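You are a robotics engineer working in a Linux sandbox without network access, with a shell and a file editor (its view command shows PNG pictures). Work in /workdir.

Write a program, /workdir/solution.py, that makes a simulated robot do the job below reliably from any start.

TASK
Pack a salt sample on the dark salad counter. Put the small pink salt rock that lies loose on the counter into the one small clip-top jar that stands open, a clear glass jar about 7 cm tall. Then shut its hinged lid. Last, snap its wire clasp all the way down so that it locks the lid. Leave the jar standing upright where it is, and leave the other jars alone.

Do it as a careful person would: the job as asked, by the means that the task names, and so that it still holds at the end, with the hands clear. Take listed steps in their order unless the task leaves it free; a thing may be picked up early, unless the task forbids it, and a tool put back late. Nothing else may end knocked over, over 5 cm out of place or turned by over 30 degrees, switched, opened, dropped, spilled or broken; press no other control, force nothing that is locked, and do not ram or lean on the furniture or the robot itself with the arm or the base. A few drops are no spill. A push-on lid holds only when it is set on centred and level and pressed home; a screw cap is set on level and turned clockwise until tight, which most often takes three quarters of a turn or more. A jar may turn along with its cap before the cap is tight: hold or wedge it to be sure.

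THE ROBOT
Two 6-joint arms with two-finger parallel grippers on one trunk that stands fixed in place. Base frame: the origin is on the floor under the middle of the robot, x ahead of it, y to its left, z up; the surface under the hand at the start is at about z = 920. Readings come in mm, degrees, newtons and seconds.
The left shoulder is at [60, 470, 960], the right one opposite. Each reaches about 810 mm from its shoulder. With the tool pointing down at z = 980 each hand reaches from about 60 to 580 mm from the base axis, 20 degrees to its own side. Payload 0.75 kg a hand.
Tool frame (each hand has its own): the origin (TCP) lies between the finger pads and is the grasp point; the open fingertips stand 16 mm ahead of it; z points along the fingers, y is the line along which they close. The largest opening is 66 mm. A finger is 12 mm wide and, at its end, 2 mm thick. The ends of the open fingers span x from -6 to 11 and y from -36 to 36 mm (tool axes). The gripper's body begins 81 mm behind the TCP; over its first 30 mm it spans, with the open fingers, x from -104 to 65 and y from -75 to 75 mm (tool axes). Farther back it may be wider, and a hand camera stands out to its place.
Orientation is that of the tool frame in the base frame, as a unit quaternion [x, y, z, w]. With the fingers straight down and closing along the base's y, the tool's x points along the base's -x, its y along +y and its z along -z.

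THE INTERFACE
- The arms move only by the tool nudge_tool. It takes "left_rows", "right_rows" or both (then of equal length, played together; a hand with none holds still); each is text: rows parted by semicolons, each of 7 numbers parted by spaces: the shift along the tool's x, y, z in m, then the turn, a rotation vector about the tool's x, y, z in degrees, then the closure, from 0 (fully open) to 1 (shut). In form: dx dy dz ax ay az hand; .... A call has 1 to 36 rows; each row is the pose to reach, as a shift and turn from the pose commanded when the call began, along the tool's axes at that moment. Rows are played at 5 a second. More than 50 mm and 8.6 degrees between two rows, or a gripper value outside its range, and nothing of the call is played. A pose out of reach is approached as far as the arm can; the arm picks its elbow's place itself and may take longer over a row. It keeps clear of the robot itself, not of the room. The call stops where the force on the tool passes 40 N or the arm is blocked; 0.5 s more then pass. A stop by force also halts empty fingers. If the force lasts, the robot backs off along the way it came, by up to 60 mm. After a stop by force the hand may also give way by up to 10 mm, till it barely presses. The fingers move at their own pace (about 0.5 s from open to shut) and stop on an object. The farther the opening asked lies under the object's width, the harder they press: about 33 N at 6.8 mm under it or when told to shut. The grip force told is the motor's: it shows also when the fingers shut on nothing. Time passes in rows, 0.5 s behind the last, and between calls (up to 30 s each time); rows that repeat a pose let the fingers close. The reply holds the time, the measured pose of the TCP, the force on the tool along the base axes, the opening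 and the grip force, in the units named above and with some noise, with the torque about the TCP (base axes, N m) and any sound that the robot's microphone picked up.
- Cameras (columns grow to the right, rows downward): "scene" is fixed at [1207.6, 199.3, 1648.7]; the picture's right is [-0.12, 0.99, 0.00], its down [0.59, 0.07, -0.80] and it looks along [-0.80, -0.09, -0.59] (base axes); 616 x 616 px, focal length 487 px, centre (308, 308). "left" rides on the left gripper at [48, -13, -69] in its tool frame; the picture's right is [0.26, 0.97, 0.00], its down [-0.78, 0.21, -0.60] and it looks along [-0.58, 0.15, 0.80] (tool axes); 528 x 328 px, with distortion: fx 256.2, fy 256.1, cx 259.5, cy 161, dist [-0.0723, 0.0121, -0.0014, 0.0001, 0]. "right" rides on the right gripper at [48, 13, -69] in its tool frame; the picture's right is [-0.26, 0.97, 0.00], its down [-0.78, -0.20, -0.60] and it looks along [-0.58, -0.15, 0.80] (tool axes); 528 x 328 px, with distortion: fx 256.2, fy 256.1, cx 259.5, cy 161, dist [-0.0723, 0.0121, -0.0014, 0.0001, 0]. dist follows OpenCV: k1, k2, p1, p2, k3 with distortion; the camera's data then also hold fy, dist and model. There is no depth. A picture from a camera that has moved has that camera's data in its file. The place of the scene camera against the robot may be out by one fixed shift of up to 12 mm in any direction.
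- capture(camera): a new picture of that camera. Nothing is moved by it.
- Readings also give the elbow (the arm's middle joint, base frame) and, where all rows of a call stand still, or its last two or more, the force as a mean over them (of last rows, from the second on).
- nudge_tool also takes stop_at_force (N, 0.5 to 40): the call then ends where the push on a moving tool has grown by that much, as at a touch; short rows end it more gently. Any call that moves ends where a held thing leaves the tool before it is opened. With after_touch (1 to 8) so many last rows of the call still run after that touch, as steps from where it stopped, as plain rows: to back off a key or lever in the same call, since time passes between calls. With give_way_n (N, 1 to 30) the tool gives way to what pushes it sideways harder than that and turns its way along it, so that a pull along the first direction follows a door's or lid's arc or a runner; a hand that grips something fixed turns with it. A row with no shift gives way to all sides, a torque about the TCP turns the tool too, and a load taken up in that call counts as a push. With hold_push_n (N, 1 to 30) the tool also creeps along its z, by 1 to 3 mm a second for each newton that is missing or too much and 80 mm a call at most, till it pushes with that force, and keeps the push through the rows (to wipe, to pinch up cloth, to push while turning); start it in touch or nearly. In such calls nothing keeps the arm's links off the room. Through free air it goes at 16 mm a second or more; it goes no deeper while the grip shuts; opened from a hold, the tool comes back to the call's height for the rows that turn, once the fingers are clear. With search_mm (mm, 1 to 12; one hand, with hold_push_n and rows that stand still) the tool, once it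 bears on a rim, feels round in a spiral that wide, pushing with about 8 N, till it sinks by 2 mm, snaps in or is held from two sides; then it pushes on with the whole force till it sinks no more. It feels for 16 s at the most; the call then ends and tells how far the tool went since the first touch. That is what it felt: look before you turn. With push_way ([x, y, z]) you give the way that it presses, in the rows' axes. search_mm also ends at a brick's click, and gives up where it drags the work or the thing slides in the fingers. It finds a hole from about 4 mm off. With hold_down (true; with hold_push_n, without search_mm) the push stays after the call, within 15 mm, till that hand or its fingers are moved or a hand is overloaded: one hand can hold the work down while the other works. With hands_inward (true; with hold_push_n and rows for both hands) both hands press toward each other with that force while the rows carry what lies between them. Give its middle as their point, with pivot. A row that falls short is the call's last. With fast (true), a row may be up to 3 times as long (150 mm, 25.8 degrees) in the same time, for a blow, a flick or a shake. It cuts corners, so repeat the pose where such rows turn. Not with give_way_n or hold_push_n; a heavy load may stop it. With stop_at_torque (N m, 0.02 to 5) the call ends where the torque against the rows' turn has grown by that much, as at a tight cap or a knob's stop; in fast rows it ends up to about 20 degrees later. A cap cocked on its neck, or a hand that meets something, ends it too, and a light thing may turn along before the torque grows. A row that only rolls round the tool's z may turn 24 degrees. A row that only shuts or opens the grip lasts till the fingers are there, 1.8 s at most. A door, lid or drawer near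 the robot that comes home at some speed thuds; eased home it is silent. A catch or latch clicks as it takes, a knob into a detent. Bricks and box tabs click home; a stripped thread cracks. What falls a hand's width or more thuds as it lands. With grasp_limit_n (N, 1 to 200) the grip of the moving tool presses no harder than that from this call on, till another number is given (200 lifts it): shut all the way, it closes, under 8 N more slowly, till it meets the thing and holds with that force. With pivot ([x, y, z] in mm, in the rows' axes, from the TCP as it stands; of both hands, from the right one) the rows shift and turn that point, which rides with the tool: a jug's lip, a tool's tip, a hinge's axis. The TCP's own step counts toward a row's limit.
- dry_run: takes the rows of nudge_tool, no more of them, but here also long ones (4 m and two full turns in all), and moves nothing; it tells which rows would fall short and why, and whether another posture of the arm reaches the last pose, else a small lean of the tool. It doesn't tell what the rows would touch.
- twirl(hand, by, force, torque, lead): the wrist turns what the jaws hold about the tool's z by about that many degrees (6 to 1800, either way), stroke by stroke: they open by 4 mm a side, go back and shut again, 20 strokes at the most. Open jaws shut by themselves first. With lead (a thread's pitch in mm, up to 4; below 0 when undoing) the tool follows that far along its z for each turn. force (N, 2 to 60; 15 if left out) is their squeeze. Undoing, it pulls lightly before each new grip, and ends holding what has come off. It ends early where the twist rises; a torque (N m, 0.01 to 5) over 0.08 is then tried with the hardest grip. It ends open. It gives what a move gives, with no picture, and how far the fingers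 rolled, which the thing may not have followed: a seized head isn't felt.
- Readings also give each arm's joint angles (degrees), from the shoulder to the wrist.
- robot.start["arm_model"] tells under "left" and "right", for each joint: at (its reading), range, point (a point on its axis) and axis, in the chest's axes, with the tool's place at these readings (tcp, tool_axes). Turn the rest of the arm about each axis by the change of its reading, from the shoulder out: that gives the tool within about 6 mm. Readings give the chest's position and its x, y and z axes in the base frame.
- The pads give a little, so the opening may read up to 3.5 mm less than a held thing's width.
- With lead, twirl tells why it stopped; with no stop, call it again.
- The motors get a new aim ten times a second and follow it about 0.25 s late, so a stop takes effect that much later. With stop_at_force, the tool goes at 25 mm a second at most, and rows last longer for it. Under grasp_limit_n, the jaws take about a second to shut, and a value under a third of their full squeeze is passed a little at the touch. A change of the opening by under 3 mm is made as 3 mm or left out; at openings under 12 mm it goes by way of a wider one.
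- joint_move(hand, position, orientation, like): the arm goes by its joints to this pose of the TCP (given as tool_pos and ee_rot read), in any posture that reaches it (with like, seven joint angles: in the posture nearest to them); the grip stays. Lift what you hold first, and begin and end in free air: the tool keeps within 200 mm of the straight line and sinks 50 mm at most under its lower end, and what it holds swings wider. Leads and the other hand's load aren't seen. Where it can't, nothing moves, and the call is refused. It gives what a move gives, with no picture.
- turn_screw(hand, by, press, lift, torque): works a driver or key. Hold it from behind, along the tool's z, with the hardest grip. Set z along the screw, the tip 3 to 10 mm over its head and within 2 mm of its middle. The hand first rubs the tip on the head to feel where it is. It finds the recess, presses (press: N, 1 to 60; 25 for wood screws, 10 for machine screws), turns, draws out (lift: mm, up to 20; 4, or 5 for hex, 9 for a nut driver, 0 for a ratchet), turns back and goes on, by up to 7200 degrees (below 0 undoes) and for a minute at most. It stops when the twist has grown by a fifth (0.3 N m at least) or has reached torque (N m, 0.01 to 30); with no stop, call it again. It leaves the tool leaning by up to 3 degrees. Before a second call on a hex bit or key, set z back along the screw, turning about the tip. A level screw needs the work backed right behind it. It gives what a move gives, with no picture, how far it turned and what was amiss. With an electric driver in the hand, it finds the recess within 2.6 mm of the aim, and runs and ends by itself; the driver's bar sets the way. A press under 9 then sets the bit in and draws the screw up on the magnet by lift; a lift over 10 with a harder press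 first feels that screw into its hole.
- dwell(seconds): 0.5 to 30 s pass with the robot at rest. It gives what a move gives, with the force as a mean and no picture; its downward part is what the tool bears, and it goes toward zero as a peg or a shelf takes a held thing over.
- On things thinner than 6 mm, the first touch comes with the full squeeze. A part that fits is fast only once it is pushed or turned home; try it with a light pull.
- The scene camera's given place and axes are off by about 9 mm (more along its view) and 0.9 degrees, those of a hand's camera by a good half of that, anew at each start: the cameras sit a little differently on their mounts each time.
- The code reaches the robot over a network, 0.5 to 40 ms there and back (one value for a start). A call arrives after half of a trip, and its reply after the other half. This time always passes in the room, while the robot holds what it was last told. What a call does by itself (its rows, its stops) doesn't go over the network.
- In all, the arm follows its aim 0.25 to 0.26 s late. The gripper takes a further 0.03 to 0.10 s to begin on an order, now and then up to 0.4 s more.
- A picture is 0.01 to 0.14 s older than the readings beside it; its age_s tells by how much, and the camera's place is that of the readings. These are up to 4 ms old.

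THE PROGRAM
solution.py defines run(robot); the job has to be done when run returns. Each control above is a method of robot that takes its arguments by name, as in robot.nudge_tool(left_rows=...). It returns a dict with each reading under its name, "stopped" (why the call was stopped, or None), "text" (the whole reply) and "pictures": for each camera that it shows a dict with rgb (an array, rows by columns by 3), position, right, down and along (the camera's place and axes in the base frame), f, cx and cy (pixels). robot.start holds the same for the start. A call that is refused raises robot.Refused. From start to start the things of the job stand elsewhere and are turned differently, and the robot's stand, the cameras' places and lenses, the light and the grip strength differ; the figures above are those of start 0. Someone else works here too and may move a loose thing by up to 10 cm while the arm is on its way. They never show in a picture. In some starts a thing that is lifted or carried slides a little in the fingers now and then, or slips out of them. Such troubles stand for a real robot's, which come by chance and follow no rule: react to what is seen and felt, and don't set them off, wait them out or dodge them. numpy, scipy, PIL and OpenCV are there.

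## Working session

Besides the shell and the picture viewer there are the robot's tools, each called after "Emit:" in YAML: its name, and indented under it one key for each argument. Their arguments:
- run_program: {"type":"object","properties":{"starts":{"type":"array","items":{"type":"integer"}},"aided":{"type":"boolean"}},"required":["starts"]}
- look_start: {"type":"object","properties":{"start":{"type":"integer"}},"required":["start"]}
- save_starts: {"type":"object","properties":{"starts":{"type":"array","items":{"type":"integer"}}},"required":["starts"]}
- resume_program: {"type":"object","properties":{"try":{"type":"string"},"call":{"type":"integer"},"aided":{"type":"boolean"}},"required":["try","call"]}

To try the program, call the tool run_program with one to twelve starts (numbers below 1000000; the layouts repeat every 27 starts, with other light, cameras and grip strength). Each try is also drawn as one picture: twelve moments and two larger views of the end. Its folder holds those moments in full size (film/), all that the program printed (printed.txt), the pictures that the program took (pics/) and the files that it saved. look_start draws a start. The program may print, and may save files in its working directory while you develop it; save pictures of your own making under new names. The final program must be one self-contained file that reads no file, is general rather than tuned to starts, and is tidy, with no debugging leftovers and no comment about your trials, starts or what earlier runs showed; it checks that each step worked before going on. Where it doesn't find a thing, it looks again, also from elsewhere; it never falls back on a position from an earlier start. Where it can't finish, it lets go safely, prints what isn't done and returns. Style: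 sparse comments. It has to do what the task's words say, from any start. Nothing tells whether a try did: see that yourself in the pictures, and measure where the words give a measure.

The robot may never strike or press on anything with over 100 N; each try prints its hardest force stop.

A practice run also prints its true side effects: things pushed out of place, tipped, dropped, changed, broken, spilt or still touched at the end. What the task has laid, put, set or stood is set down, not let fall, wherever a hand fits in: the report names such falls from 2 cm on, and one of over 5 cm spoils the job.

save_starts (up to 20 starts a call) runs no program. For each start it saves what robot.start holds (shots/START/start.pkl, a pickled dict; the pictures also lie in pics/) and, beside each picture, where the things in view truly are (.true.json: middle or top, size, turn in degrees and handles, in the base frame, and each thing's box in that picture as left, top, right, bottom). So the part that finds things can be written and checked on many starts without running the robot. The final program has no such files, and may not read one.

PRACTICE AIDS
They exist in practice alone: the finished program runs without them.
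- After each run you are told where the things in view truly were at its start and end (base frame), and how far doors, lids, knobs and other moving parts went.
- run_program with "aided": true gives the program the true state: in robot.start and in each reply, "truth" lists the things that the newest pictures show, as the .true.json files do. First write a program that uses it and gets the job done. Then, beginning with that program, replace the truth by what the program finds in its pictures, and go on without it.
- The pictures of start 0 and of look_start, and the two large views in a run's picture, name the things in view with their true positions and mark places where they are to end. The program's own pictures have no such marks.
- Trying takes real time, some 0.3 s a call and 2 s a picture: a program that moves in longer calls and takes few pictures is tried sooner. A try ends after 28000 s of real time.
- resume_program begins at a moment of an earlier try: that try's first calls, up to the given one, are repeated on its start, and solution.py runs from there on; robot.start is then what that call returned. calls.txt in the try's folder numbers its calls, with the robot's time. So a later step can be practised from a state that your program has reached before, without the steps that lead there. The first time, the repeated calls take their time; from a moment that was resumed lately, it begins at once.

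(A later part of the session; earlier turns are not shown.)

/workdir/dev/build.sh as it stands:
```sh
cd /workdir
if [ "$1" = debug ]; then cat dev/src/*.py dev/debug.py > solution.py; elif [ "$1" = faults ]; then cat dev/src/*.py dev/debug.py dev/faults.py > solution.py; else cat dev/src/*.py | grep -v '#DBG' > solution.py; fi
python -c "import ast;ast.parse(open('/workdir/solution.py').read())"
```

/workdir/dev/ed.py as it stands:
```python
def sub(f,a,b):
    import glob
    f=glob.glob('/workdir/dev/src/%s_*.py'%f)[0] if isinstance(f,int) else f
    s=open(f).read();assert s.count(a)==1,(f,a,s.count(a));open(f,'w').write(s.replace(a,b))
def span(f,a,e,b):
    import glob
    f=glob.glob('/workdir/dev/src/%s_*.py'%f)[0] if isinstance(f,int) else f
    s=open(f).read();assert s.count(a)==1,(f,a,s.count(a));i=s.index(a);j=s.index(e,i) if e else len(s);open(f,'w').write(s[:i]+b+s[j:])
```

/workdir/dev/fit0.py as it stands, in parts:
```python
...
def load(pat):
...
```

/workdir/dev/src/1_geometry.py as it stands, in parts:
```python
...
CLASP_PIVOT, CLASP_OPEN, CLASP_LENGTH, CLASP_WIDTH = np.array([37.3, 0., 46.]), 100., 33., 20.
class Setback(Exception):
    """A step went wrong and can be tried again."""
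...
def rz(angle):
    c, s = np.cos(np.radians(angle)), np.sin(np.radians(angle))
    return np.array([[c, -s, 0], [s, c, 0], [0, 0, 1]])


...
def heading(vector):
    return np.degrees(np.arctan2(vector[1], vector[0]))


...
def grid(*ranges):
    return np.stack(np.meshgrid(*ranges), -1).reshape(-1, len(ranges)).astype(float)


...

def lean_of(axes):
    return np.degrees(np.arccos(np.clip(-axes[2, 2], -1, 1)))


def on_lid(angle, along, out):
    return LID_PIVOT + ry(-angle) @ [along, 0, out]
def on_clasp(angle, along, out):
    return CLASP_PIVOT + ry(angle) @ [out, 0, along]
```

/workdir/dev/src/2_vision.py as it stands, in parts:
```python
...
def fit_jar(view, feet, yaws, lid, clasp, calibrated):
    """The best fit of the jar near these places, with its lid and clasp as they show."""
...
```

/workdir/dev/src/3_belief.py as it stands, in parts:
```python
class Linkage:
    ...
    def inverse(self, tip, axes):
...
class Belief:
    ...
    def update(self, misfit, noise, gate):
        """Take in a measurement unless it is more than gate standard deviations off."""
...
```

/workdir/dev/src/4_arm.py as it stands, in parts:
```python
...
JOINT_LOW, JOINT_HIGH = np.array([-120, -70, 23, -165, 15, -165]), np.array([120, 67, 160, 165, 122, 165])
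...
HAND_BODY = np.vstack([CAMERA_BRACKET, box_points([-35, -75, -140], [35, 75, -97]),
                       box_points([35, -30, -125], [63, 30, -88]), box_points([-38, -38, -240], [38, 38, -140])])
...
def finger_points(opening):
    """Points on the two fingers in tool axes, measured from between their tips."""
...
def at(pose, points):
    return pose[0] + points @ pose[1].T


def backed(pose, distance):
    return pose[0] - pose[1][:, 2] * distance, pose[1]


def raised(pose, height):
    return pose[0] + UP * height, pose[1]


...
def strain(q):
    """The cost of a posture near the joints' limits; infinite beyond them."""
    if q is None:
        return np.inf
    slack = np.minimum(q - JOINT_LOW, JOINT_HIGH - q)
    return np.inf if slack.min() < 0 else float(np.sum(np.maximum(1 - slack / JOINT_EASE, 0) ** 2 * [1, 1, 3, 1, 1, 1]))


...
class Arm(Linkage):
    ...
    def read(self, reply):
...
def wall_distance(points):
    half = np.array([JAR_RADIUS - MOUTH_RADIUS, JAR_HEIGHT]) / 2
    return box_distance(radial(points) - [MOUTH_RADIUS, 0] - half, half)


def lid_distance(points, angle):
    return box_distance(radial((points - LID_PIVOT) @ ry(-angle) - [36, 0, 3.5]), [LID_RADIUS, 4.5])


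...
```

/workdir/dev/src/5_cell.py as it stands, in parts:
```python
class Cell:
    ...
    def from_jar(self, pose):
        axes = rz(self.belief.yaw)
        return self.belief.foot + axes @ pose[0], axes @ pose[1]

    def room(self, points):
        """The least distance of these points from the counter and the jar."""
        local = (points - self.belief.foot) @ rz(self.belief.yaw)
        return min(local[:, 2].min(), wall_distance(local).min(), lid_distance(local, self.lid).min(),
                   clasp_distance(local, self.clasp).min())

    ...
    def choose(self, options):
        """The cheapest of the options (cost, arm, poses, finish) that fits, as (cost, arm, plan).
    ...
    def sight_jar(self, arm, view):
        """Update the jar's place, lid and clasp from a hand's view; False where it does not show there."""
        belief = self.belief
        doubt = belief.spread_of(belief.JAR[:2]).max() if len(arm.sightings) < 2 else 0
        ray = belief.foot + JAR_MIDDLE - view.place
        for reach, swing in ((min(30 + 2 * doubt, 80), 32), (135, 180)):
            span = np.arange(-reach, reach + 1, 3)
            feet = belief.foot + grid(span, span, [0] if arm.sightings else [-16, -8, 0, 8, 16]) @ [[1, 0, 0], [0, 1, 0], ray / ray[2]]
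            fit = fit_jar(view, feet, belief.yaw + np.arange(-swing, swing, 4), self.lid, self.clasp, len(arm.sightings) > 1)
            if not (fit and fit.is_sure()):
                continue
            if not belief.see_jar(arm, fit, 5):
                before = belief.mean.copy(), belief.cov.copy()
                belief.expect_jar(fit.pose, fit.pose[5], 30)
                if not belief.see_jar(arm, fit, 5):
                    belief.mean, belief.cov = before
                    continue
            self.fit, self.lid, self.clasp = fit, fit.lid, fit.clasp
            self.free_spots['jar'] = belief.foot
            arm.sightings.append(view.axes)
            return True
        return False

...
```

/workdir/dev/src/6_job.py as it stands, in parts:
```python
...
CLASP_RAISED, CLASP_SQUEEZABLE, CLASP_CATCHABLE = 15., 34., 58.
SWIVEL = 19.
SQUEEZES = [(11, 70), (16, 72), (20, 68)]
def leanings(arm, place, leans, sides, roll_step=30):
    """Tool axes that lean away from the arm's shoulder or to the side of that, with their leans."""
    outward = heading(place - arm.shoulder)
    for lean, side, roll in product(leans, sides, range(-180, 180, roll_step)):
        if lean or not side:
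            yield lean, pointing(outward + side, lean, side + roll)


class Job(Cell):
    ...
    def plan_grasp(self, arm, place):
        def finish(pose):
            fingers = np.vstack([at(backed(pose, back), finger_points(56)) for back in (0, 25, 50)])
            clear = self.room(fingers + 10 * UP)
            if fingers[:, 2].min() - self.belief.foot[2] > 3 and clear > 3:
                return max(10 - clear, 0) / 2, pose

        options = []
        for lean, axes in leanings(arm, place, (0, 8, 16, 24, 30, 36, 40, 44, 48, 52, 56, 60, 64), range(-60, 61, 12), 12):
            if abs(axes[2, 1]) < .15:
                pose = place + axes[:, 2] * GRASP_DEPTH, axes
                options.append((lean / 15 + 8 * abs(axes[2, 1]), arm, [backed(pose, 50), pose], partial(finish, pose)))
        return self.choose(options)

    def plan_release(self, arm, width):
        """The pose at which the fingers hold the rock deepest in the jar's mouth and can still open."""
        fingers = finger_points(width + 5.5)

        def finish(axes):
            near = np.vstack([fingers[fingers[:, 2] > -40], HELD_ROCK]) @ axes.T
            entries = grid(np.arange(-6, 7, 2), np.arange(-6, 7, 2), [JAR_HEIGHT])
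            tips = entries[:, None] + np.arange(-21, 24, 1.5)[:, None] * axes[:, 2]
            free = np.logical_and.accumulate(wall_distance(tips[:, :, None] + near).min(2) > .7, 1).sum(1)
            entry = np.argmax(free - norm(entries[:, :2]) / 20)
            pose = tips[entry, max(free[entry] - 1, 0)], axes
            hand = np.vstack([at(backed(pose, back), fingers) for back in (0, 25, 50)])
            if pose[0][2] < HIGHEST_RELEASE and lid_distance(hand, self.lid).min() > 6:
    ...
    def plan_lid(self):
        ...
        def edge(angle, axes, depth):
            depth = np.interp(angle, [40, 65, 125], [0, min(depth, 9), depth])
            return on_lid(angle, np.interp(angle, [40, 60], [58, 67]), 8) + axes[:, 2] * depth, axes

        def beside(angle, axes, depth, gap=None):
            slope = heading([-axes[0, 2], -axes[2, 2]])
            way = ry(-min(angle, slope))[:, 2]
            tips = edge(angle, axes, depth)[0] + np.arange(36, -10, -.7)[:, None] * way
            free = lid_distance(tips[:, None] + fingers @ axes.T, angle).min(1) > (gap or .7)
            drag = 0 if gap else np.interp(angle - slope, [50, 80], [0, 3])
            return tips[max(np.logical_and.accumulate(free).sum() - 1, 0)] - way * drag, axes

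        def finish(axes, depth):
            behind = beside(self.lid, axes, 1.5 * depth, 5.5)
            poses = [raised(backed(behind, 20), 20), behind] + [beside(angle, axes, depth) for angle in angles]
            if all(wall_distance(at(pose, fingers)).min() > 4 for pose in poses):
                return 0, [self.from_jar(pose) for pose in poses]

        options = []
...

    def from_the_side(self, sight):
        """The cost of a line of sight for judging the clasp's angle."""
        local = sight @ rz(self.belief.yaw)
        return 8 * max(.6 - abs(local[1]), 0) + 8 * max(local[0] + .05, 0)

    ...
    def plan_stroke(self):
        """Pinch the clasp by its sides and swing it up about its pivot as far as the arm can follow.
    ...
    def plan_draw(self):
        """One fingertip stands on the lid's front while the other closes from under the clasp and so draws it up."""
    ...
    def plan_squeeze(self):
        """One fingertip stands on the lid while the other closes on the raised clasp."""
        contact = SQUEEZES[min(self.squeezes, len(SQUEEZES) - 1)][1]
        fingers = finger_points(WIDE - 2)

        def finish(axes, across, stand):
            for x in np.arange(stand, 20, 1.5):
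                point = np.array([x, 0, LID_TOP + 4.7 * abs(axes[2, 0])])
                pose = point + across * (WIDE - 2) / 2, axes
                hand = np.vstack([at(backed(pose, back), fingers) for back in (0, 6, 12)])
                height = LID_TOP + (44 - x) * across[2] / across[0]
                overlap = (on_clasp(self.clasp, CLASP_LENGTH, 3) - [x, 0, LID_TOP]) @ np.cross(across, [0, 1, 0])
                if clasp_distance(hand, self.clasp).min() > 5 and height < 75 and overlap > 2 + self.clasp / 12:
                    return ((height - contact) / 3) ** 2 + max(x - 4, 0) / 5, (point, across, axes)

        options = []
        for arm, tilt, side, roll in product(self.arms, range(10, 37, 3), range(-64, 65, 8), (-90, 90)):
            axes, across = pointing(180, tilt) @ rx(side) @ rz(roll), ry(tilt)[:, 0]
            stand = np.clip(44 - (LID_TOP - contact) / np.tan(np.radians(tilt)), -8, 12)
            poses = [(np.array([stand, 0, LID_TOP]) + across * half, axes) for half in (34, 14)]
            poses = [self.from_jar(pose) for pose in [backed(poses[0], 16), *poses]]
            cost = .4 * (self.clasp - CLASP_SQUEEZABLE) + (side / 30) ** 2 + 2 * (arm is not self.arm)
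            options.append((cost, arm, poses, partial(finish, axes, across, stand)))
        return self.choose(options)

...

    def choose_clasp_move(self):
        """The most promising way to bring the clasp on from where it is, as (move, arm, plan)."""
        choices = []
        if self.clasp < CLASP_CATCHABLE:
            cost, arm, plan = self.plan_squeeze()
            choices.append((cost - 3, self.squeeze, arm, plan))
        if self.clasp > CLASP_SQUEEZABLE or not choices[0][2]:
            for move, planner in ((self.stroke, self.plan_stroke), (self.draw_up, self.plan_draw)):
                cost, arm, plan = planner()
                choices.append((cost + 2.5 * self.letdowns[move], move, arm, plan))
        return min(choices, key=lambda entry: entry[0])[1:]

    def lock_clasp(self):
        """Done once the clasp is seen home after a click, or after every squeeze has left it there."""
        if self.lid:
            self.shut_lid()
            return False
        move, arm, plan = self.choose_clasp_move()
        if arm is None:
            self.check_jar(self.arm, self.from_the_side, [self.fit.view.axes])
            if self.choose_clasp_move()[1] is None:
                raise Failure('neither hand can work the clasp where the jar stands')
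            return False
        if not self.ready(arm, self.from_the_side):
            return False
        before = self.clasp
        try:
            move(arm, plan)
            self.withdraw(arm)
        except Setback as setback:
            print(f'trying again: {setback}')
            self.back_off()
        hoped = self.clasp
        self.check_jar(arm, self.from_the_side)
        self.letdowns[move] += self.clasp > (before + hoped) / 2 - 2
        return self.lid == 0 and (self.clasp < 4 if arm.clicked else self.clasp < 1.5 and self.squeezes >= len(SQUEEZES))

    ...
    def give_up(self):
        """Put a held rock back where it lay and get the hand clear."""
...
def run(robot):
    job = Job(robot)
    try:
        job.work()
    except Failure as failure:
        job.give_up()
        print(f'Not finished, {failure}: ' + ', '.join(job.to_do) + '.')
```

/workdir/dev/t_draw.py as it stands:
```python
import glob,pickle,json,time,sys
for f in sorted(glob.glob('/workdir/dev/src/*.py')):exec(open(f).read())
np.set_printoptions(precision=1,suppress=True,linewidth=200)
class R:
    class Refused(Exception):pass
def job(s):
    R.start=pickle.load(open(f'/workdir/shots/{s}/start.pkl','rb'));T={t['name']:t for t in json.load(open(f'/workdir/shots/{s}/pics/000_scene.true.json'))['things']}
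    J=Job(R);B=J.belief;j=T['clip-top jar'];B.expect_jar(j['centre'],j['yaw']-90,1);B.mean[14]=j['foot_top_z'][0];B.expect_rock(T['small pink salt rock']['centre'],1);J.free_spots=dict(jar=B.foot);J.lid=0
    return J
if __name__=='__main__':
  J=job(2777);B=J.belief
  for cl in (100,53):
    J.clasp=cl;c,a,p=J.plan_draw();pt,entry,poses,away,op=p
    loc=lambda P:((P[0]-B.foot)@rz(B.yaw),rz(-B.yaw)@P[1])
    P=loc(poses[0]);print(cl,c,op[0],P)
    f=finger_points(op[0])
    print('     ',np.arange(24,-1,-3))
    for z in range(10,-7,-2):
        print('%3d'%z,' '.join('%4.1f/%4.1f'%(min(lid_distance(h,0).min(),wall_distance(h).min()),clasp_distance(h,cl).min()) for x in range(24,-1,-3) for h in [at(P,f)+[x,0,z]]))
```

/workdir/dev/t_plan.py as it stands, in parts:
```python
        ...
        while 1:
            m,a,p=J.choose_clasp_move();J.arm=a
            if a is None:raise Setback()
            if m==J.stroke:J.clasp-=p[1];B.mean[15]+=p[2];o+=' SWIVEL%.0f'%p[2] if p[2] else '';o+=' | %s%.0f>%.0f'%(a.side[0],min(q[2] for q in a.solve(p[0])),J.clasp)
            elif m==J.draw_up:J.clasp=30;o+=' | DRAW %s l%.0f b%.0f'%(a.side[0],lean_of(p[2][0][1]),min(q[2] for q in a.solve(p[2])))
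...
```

```bash
cd /workdir && PYTHONPATH=dev python - <<'E'
from ed import *
span(6,'    def choose_clasp_move(self)','    def lock_clasp(self)','''    def choose_clasp_move(self):
        """The most promising way to bring the clasp on from where it is, as (move, arm, plan)."""
        choices = {self.squeeze: self.plan_squeeze()}
        if self.clasp > CLASP_SQUEEZABLE or choices[self.squeeze][1] is None:
            choices.update({self.stroke: self.plan_stroke(), self.draw_up: self.plan_draw()})
        move = min(choices, key=lambda move: choices[move][0] + 2.5 * self.letdowns[move])
        return move, *choices[move][1:]

''')
sub(6,'''        for arm, tilt, side, roll in product(self.arms, range(10, 37, 3), range(-64, 65, 8), (-90, 90)):
''','''        tilts = range(10, 37, 3) if self.clasp < CLASP_CATCHABLE else ()
        for arm, tilt, side, roll in product(self.arms, tilts, range(-64, 65, 8), (-90, 90)):
''')
sub(6,'cost = .4 * (self.clasp - CLASP_SQUEEZABLE) + (side / 30) ** 2 + 2 * (arm is not self.arm)','cost = .4 * (self.clasp - CLASP_SQUEEZABLE) - 3 + (side / 30) ** 2 + 2 * (arm is not self.arm)')
s=open('dev/t_pop.py').read().replace("m,a,p=J.choose_clasp_move();J.arm=a","m,a,p=J.choose_clasp_move();J.arm=a\n            if a is None:raise Setback()").replace("if m==J.stroke:J.clasp-=p[1];","if m==J.stroke:J.clasp-=p[1];B.mean[15]+=p[2];o+=' SWIVEL%.0f'%p[2] if p[2] else '';");open('dev/t_pop.py','w').write(s)
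E
python dev/t_plan.py 189 178 | sed 's/ grasp.*| lid [a-z] [0-9.]* l[0-9]*//'; sh dev/build.sh debug; python --version; grep -l '' /dev/null; python - <<'E'
import json,glob
for f in glob.glob('/workdir/shots/*/pics/000_scene.true.json'):
    s=int(f.split('/')[3])
    if s%27==0:
        T={t['name']:t for t in json.load(open(f))['things']}
        print(s,T.get('clip-top jar',{}).get('centre'),end='; ')
E
```

```text
189 l SWIVEL19 | l42>100 | DRAW l l72 b63 | sq l x4 l43 (0 1 2s)
178 l | l43>72 | l43>49 | l42>32 | sq l x4 l29 (1 1 4s)
Python 3.13.15
108 [510.0, 290.0, 961.0]; 100008 [510.0, 490.0, 955.0]; 162 [510.0, 490.0, 954.0]; 243 [510.0, 290.0, 964.0]; 27 [510.0, 490.0, 958.0]; 189 [560.0, 240.0, 966.0]; 0 [510.0, 490.0, 956.0]; 100035 [510.0, 490.0, 953.0]; 216 [510.0, 490.0, 959.0]; 135 [510.0, 490.0, 948.0]; 
```

Emit:
run_program:
  starts: [189]

```text
start 189: the program ran to its end; ended at 163 s after 87 calls; force stops 0; side effects: none; picture: runs/054_start189/film.png
truly, at the start (base frame, mm): small pink salt rock middle [546.0, 46.0, 944.0], turned 100.0 degrees; clip-top jar middle [560.0, 240.0, 966.0], turned 88.0 degrees; clip-top jar lid middle [500.0, 243.0, 1031.0], turned to 125.0 degrees (shut 0.0, open 125.0); clip-top jar clasp middle [618.0, 238.0, 968.0], turned to 100.0 degrees (shut 0.0, open 100.0); iced tea dispenser tap middle [443.0, -421.0, 1045.0], turned to 0.0 degrees (shut 0.0, open 90.0); iced tea dispenser clasp middle [515.0, -421.0, 1265.0], turned to 0.0 degrees (shut 0.0, open 100.0); iced tea dispenser middle [563.0, -421.0, 1125.0], turned -90.0 degrees; iced tea dispenser lid middle [591.0, -421.0, 1277.0], turned to -0.0 degrees (shut 0.0, open 125.0); wooden block middle [591.0, -421.0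, 955.0], turned -90.0 degrees
truly, at the end (base frame, mm): small pink salt rock middle [538.0, 228.0, 949.0], turned 105.0 degrees; clip-top jar middle [546.0, 237.0, 966.0], turned 108.0 degrees; clip-top jar lid middle [546.0, 237.0, 1009.0], turned to -0.0 degrees (shut 0.0, open 125.0); clip-top jar clasp middle [586.0, 250.0, 997.0], turned to 0.0 degrees (shut 0.0, open 100.0); iced tea dispenser clasp middle [515.0, -421.0, 1265.0], turned to 0.0 degrees (shut 0.0, open 100.0); iced tea dispenser tap middle [443.0, -421.0, 1045.0], turned to 0.0 degrees (shut 0.0, open 90.0); iced tea dispenser lid middle [591.0, -421.0, 1277.0], turned to -0.0 degrees (shut 0.0, open 125.0); iced tea dispenser middle [563.0, -421.0, 1125.0], turned -90.0 degrees; wooden block middle [591.0, -421.0, 955.0], turned -90.0 degrees
truly, parts that move: clip-top jar lid turns from 0 (shut) to 125 (open) degrees: 125 at the start, -0 to 125 on the way, -0 at the end; clip-top jar clasp turns from 0 (shut) to 100 (open) degrees: 100 at the start, -0 to 100 on the way, 0 at the end; iced tea dispenser tap turns from 0 (shut) to 90 (open) degrees: 0 at the start, 0 to 0 on the way, 0 at the end; iced tea dispenser clasp turns from 0 (shut) to 100 (open) degrees: 0 at the start, 0 to 0 on the way, 0 at the end; iced tea dispenser lid turns from 0 (shut) to 125 (open) degrees: -0 at the start, -0 to -0 on the way, -0 at the end
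```

```bash
cd /workdir; cat dev/src/*.py > dev/bak/v054.py; cat > /tmp/t.py <<'E'
exec(open('/workdir/dev/t_draw.py').read().split("if __name__")[0])
for s in (2217,2784):
  J=job(s);B=J.belief;J.lid=125;print(B.foot,B.yaw,B.rock,(B.rock-B.foot)@rz(B.yaw))
  for arm in J.arms[1:]:
   for depth in (3.5,-2):
    res=[]
    for lean,axes in leanings(arm,B.rock,range(36,70,2),range(-60,61,6),8):
        if abs(axes[2,1])>.6:continue
        pose=B.rock+axes[:,2]*depth,axes
        q=arm.inverse(*pose)
        if q is None or (q<JOINT_LOW-[0,0,3,0,5,0]).any() or (q>JOINT_HIGH+[0,3,0,0,0,0]).any():continue
        body=at(pose,HAND_BODY);f=at(pose,finger_points(44))
        loc=(f-B.foot)@rz(B.yaw)
        res.append((min(J.room(body),lid_distance(loc,125).min()),J.room(at(backed(pose,50),HAND_BODY)),lean,heading(axes[:,2])-heading(B.rock-arm.shoulder),axes[2,1],axes[2,0],loc[:,2].min(),*q))
    res=np.array(res)
    for lim in (.15,.3,.45):
        r=res[abs(res[:,4])<lim] if len(res) else res
        if len(r):print(depth,lim,r[r[:,0].argmax()])
E
python /tmp/t.py
```

```text
[ 547. -120.  929.] -221.0 [662. -68. 943.] [ -52.7 -114.7   14. ]
3.5 0.15 [ -0.9   0.1  56.   36.   -0.1  -0.8   5.4  23.8  61.2  26.7  45.8  56.3 -67.7]
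3.5 0.3 [ -0.9   0.1  56.   36.   -0.1  -0.8   5.4  23.8  61.2  26.7  45.8  56.3 -67.7]
3.5 0.45 [ -0.8  -3.   54.  -36.    0.3  -0.7   0.4  43.4  63.7  20.7 -42.1  59.7  79.5]
-2 0.15 [ -0.5   0.6  56.   36.   -0.1  -0.8   8.4  23.4  59.2  30.   46.6  55.6 -69.1]
-2 0.3 [ -0.5   0.6  56.   36.   -0.1  -0.8   8.4  23.4  59.2  30.   46.6  55.6 -69.1]
-2 0.45 [ -0.5   0.6  56.   36.   -0.1  -0.8   8.4  23.4  59.2  30.   46.6  55.6 -69.1]
[ 547. -120.  929.] -221.0 [662. -68. 943.] [ -52.7 -114.7   14. ]
3.5 0.15 [ -0.9   0.1  56.   36.   -0.1  -0.8   5.4  23.8  61.2  26.7  45.8  56.3 -67.7]
3.5 0.3 [ -0.9   0.1  56.   36.   -0.1  -0.8   5.4  23.8  61.2  26.7  45.8  56.3 -67.7]
3.5 0.45 [ -0.8  -3.   54.  -36.    0.3  -0.7   0.4  43.4  63.7  20.7 -42.1  59.7  79.5]
-2 0.15 [ -0.5   0.6  56.   36.   -0.1  -0.8   8.4  23.4  59.2  30.   46.6  55.6 -69.1]
-2 0.3 [ -0.5   0.6  56.   36.   -0.1  -0.8   8.4  23.4  59.2  30.   46.6  55.6 -69.1]
-2 0.45 [ -0.5   0.6  56.   36.   -0.1  -0.8   8.4  23.4  59.2  30.   46.6  55.6 -69.1]
```

```bash
cd /workdir && sh dev/build.sh && python - <<'E'
import ast,re,collections
s=open('solution.py').read();t=ast.parse(s)
names=collections.Counter(re.findall(r'[A-Za-z_]\w*',s))
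defs=[n.name for n in ast.walk(t) if isinstance(n,(ast.FunctionDef,ast.ClassDef))]+[n.id for n in ast.walk(t) if isinstance(n,ast.Name) and isinstance(n.ctx,ast.Store)]+[n.attr for n in ast.walk(t) if isinstance(n,ast.Attribute) and isinstance(n.ctx,ast.Store)]+[a.arg for n in ast.walk(t) if isinstance(n,ast.FunctionDef) for a in n.args.args]
print([d for d in set(defs) if names[d]<2])
for i,l in enumerate(s.split('\n')):
    if len(l)>120:print(i+1,len(l),l.strip())
print(len(s.split('\n')))
E
python -m pyflakes solution.py 2>&1 | head
```

```text
['lean_of']
1017 135 feet = belief.foot + grid(span, span, [0] if arm.sightings else [-16, -8, 0, 8, 16]) @ [[1, 0, 0], [0, 1, 0], ray / ray[2]]
1018 125 fit = fit_jar(view, feet, belief.yaw + np.arange(-swing, swing, 4), self.lid, self.clasp, len(arm.sightings) > 1)
1171 123 for lean, axes in leanings(arm, place, (0, 8, 16, 24, 30, 36, 40, 44, 48, 52, 56, 60, 64), range(-60, 61, 12), 12):
1364 121 for lean, axes in leanings(arm, self.belief.foot, (0, 10, 20, 28, 35, 42, 49, 56, 62), range(-150, 181, 30)):
1366 121 blunt = np.degrees(np.arcsin(-axes[0, 2])) + 27 * abs(axes[0, 1]) + 15 * abs(axes[0, 0]) - 4 * axes[0, 0]
1367 121 cost = max(blunt - 10, 0) ** 2 / 300 + (lean / 30) ** 2 + 3 * axes[1, 2] ** 2 + 2 * (arm is not self.arm)
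1368 128 poses = [edge(self.lid, axes, 1.5 * depth), edge(80, axes, depth), edge(45, axes, depth), edge(12, axes, depth)]
1459 123 lines = [on_clasp(angle, CLASP_LENGTH - 5, 4.7) - stand for angle in np.linspace(self.clasp, CLASP_SQUEEZABLE, 14)]
1605 121 return self.lid == 0 and (self.clasp < 4 if arm.clicked else self.clasp < 1.5 and self.squeezes >= len(SQUEEZES))
1642
python3.13: No module named pyflakes
```

```bash
cd /workdir && PYTHONPATH=dev python - <<'E'
from ed import *
sub(1,'''def lean_of(axes):
    return np.degrees(np.arccos(np.clip(-axes[2, 2], -1, 1)))


''','''lean_of = lambda axes: np.degrees(np.arccos(np.clip(-axes[2, 2], -1, 1)))  #DBG
''')
sub(5,'''            feet = belief.foot + grid(span, span, [0] if arm.sightings else [-16, -8, 0, 8, 16]) @ [[1, 0, 0], [0, 1, 0], ray / ray[2]]
            fit = fit_jar(view, feet, belief.yaw + np.arange(-swing, swing, 4), self.lid, self.clasp, len(arm.sightings) > 1)
''','''            feet = belief.foot + grid(span, span, heights) @ [[1, 0, 0], [0, 1, 0], ray / ray[2]]
            fit = fit_jar(view, feet, yaws, self.lid, self.clasp, len(arm.sightings) > 1)
''')
sub(5,'''        for reach, swing in ((min(30 + 2 * doubt, 80), 32), (135, 180)):
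            span = np.arange(-reach, reach + 1, 3)
''','''        heights = [0] if arm.sightings else [-16, -8, 0, 8, 16]
        for reach, swing in ((min(30 + 2 * doubt, 80), 32), (135, 180)):
            span, yaws = np.arange(-reach, reach + 1, 3), belief.yaw + np.arange(-swing, swing, 4)
''')
sub(6,'(0, 8, 16, 24, 30, 36, 40, 44, 48, 52, 56, 60, 64), range(-60, 61, 12), 12)','(0, 8, 16, 24, 30, *range(36, 65, 4)), range(-60, 61, 12), 12)')
span(6,'''        options = []
        for arm, depth in product(self.arms, (18, 9)):''','    def from_the_side','''        options = []
        leans = 0, 10, 20, *range(28, 57, 7), 62
        for arm, depth in product(self.arms, (18, 9)):
            for lean, axes in leanings(arm, self.belief.foot, leans, range(-150, 181, 30)):
                axes = rz(-self.belief.yaw) @ axes
                flat, outer, along = axes[0]
                overhang = np.degrees(np.arcsin(-along)) + 27 * abs(outer) + 15 * abs(flat) - 4 * flat
                cost = (max(overhang - 10, 0) ** 2 / 300 + (lean / 30) ** 2 + 3 * axes[1, 2] ** 2
                        + 2 * (depth < 18) + self.changeover(arm))
                poses = [edge(self.lid, axes, 1.5 * depth), *[edge(angle, axes, depth) for angle in (80, 45, 12)]]
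                poses = [self.from_jar(raised(pose, 8)) for pose in poses]
                options.append((cost, arm, poses, partial(finish, arm, axes, depth)))
        return self.choose(options)

    def changeover(self, arm):
        """The cost of going on with this arm."""
        return 0 if arm is self.arm else 2

''')
sub(6,'''        def finish(axes, depth):
            behind = beside(self.lid, axes, 1.5 * depth, 5.5)
            poses = [raised(backed(behind, 20), 20), behind] + [beside(angle, axes, depth) for angle in angles]
            if all(wall_distance(at(pose, fingers)).min() > 4 for pose in poses):
                return 0, [self.from_jar(pose) for pose in poses]
''','''        def finish(arm, axes, depth):
            behind = beside(self.lid, axes, 1.5 * depth, 5.5)
            local = [raised(backed(behind, 20), 20), behind] + [beside(angle, axes, depth) for angle in angles]
            poses = [self.from_jar(pose) for pose in local]
            if (all(wall_distance(at(pose, fingers)).min() > 4 for pose in local)
                    and all(strain(arm.inverse(*pose)) < np.inf for pose in poses)):
                return 0, poses
''')
import glob
f=glob.glob('dev/src/6_*')[0];s=open(f).read();print(s.count('2 * (arm is not self.arm)'));open(f,'w').write(s.replace('2 * (arm is not self.arm)','self.changeover(arm)'))
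sub(6,'''        lines = [on_clasp(angle, CLASP_LENGTH - 5, 4.7) - stand for angle in np.linspace(self.clasp, CLASP_SQUEEZABLE, 14)]
''','''        angles = np.linspace(self.clasp, CLASP_SQUEEZABLE, 14)
        lines = [on_clasp(angle, CLASP_LENGTH - 5, 4.7) - stand for angle in angles]
''')
sub(6,'''        return self.lid == 0 and (self.clasp < 4 if arm.clicked else self.clasp < 1.5 and self.squeezes >= len(SQUEEZES))
''','''        home = self.clasp < 4 if arm.clicked else self.clasp < 1.5 and self.squeezes >= len(SQUEEZES)
        return home and self.lid == 0
''')
sub(6,'''        job.give_up()
        print(f'Not finished, {failure}: ' + ', '.join(job.to_do) + '.')''','''        job.give_up()
        if job.to_do:
            print(f'Not finished, {failure}: ' + ', '.join(job.to_do) + '.')''')
E
python dev/t_plan.py 189 178 220 175 1 2 3 | cut -c1-150; sh dev/build.sh debug; tail -5 dev/src/6_job.py
```

```text
3
189 l grasp 2.3 l30 rel 2.3 l8 z59 | lid l 0.7 l20 SWIVEL19 | l42>100 | DRAW l l72 b63 | sq l x4 l43 (0 1 2s)
178 l grasp 0.2 l0 rel 0.9 l0 z57 | lid l 0.5 l10 | l43>72 | l43>49 | l42>32 | sq l x4 l29 (1 1 4s)
220 l grasp 0.2 l0 rel RELAY | lid l 7.1 l56 | r42>60 | r48>26 | sq r x2 l18 (3 1 2s)
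175 l grasp 1.9 l24 rel 3.4 l22 z61 | lid l 10.6 l56 | l37>60 | l44>26 | sq l x2 l16 (1 1 2s)
1 l grasp 0.4 l0 rel 7.9 l28 z65 | lid l 2.4 l35 | r38>60 | r43>26 | sq r x2 l22 (3 1 2s)
2 l grasp 3.4 l40 rel RELAY | lid r 8.5 l35 | r41>60 | r46>26 | sq r x2 l16 (1 1 2s)
3 r grasp 1.4 l16 rel 0.2 l0 z57 | lid r 0.7 l10 | r79>60 | r80>26 | sq r x2 l16 (1 1 4s)
        job.work()
    except Failure as failure:
        job.give_up()
        if job.to_do:
            print(f'Not finished, {failure}: ' + ', '.join(job.to_do) + '.')
```

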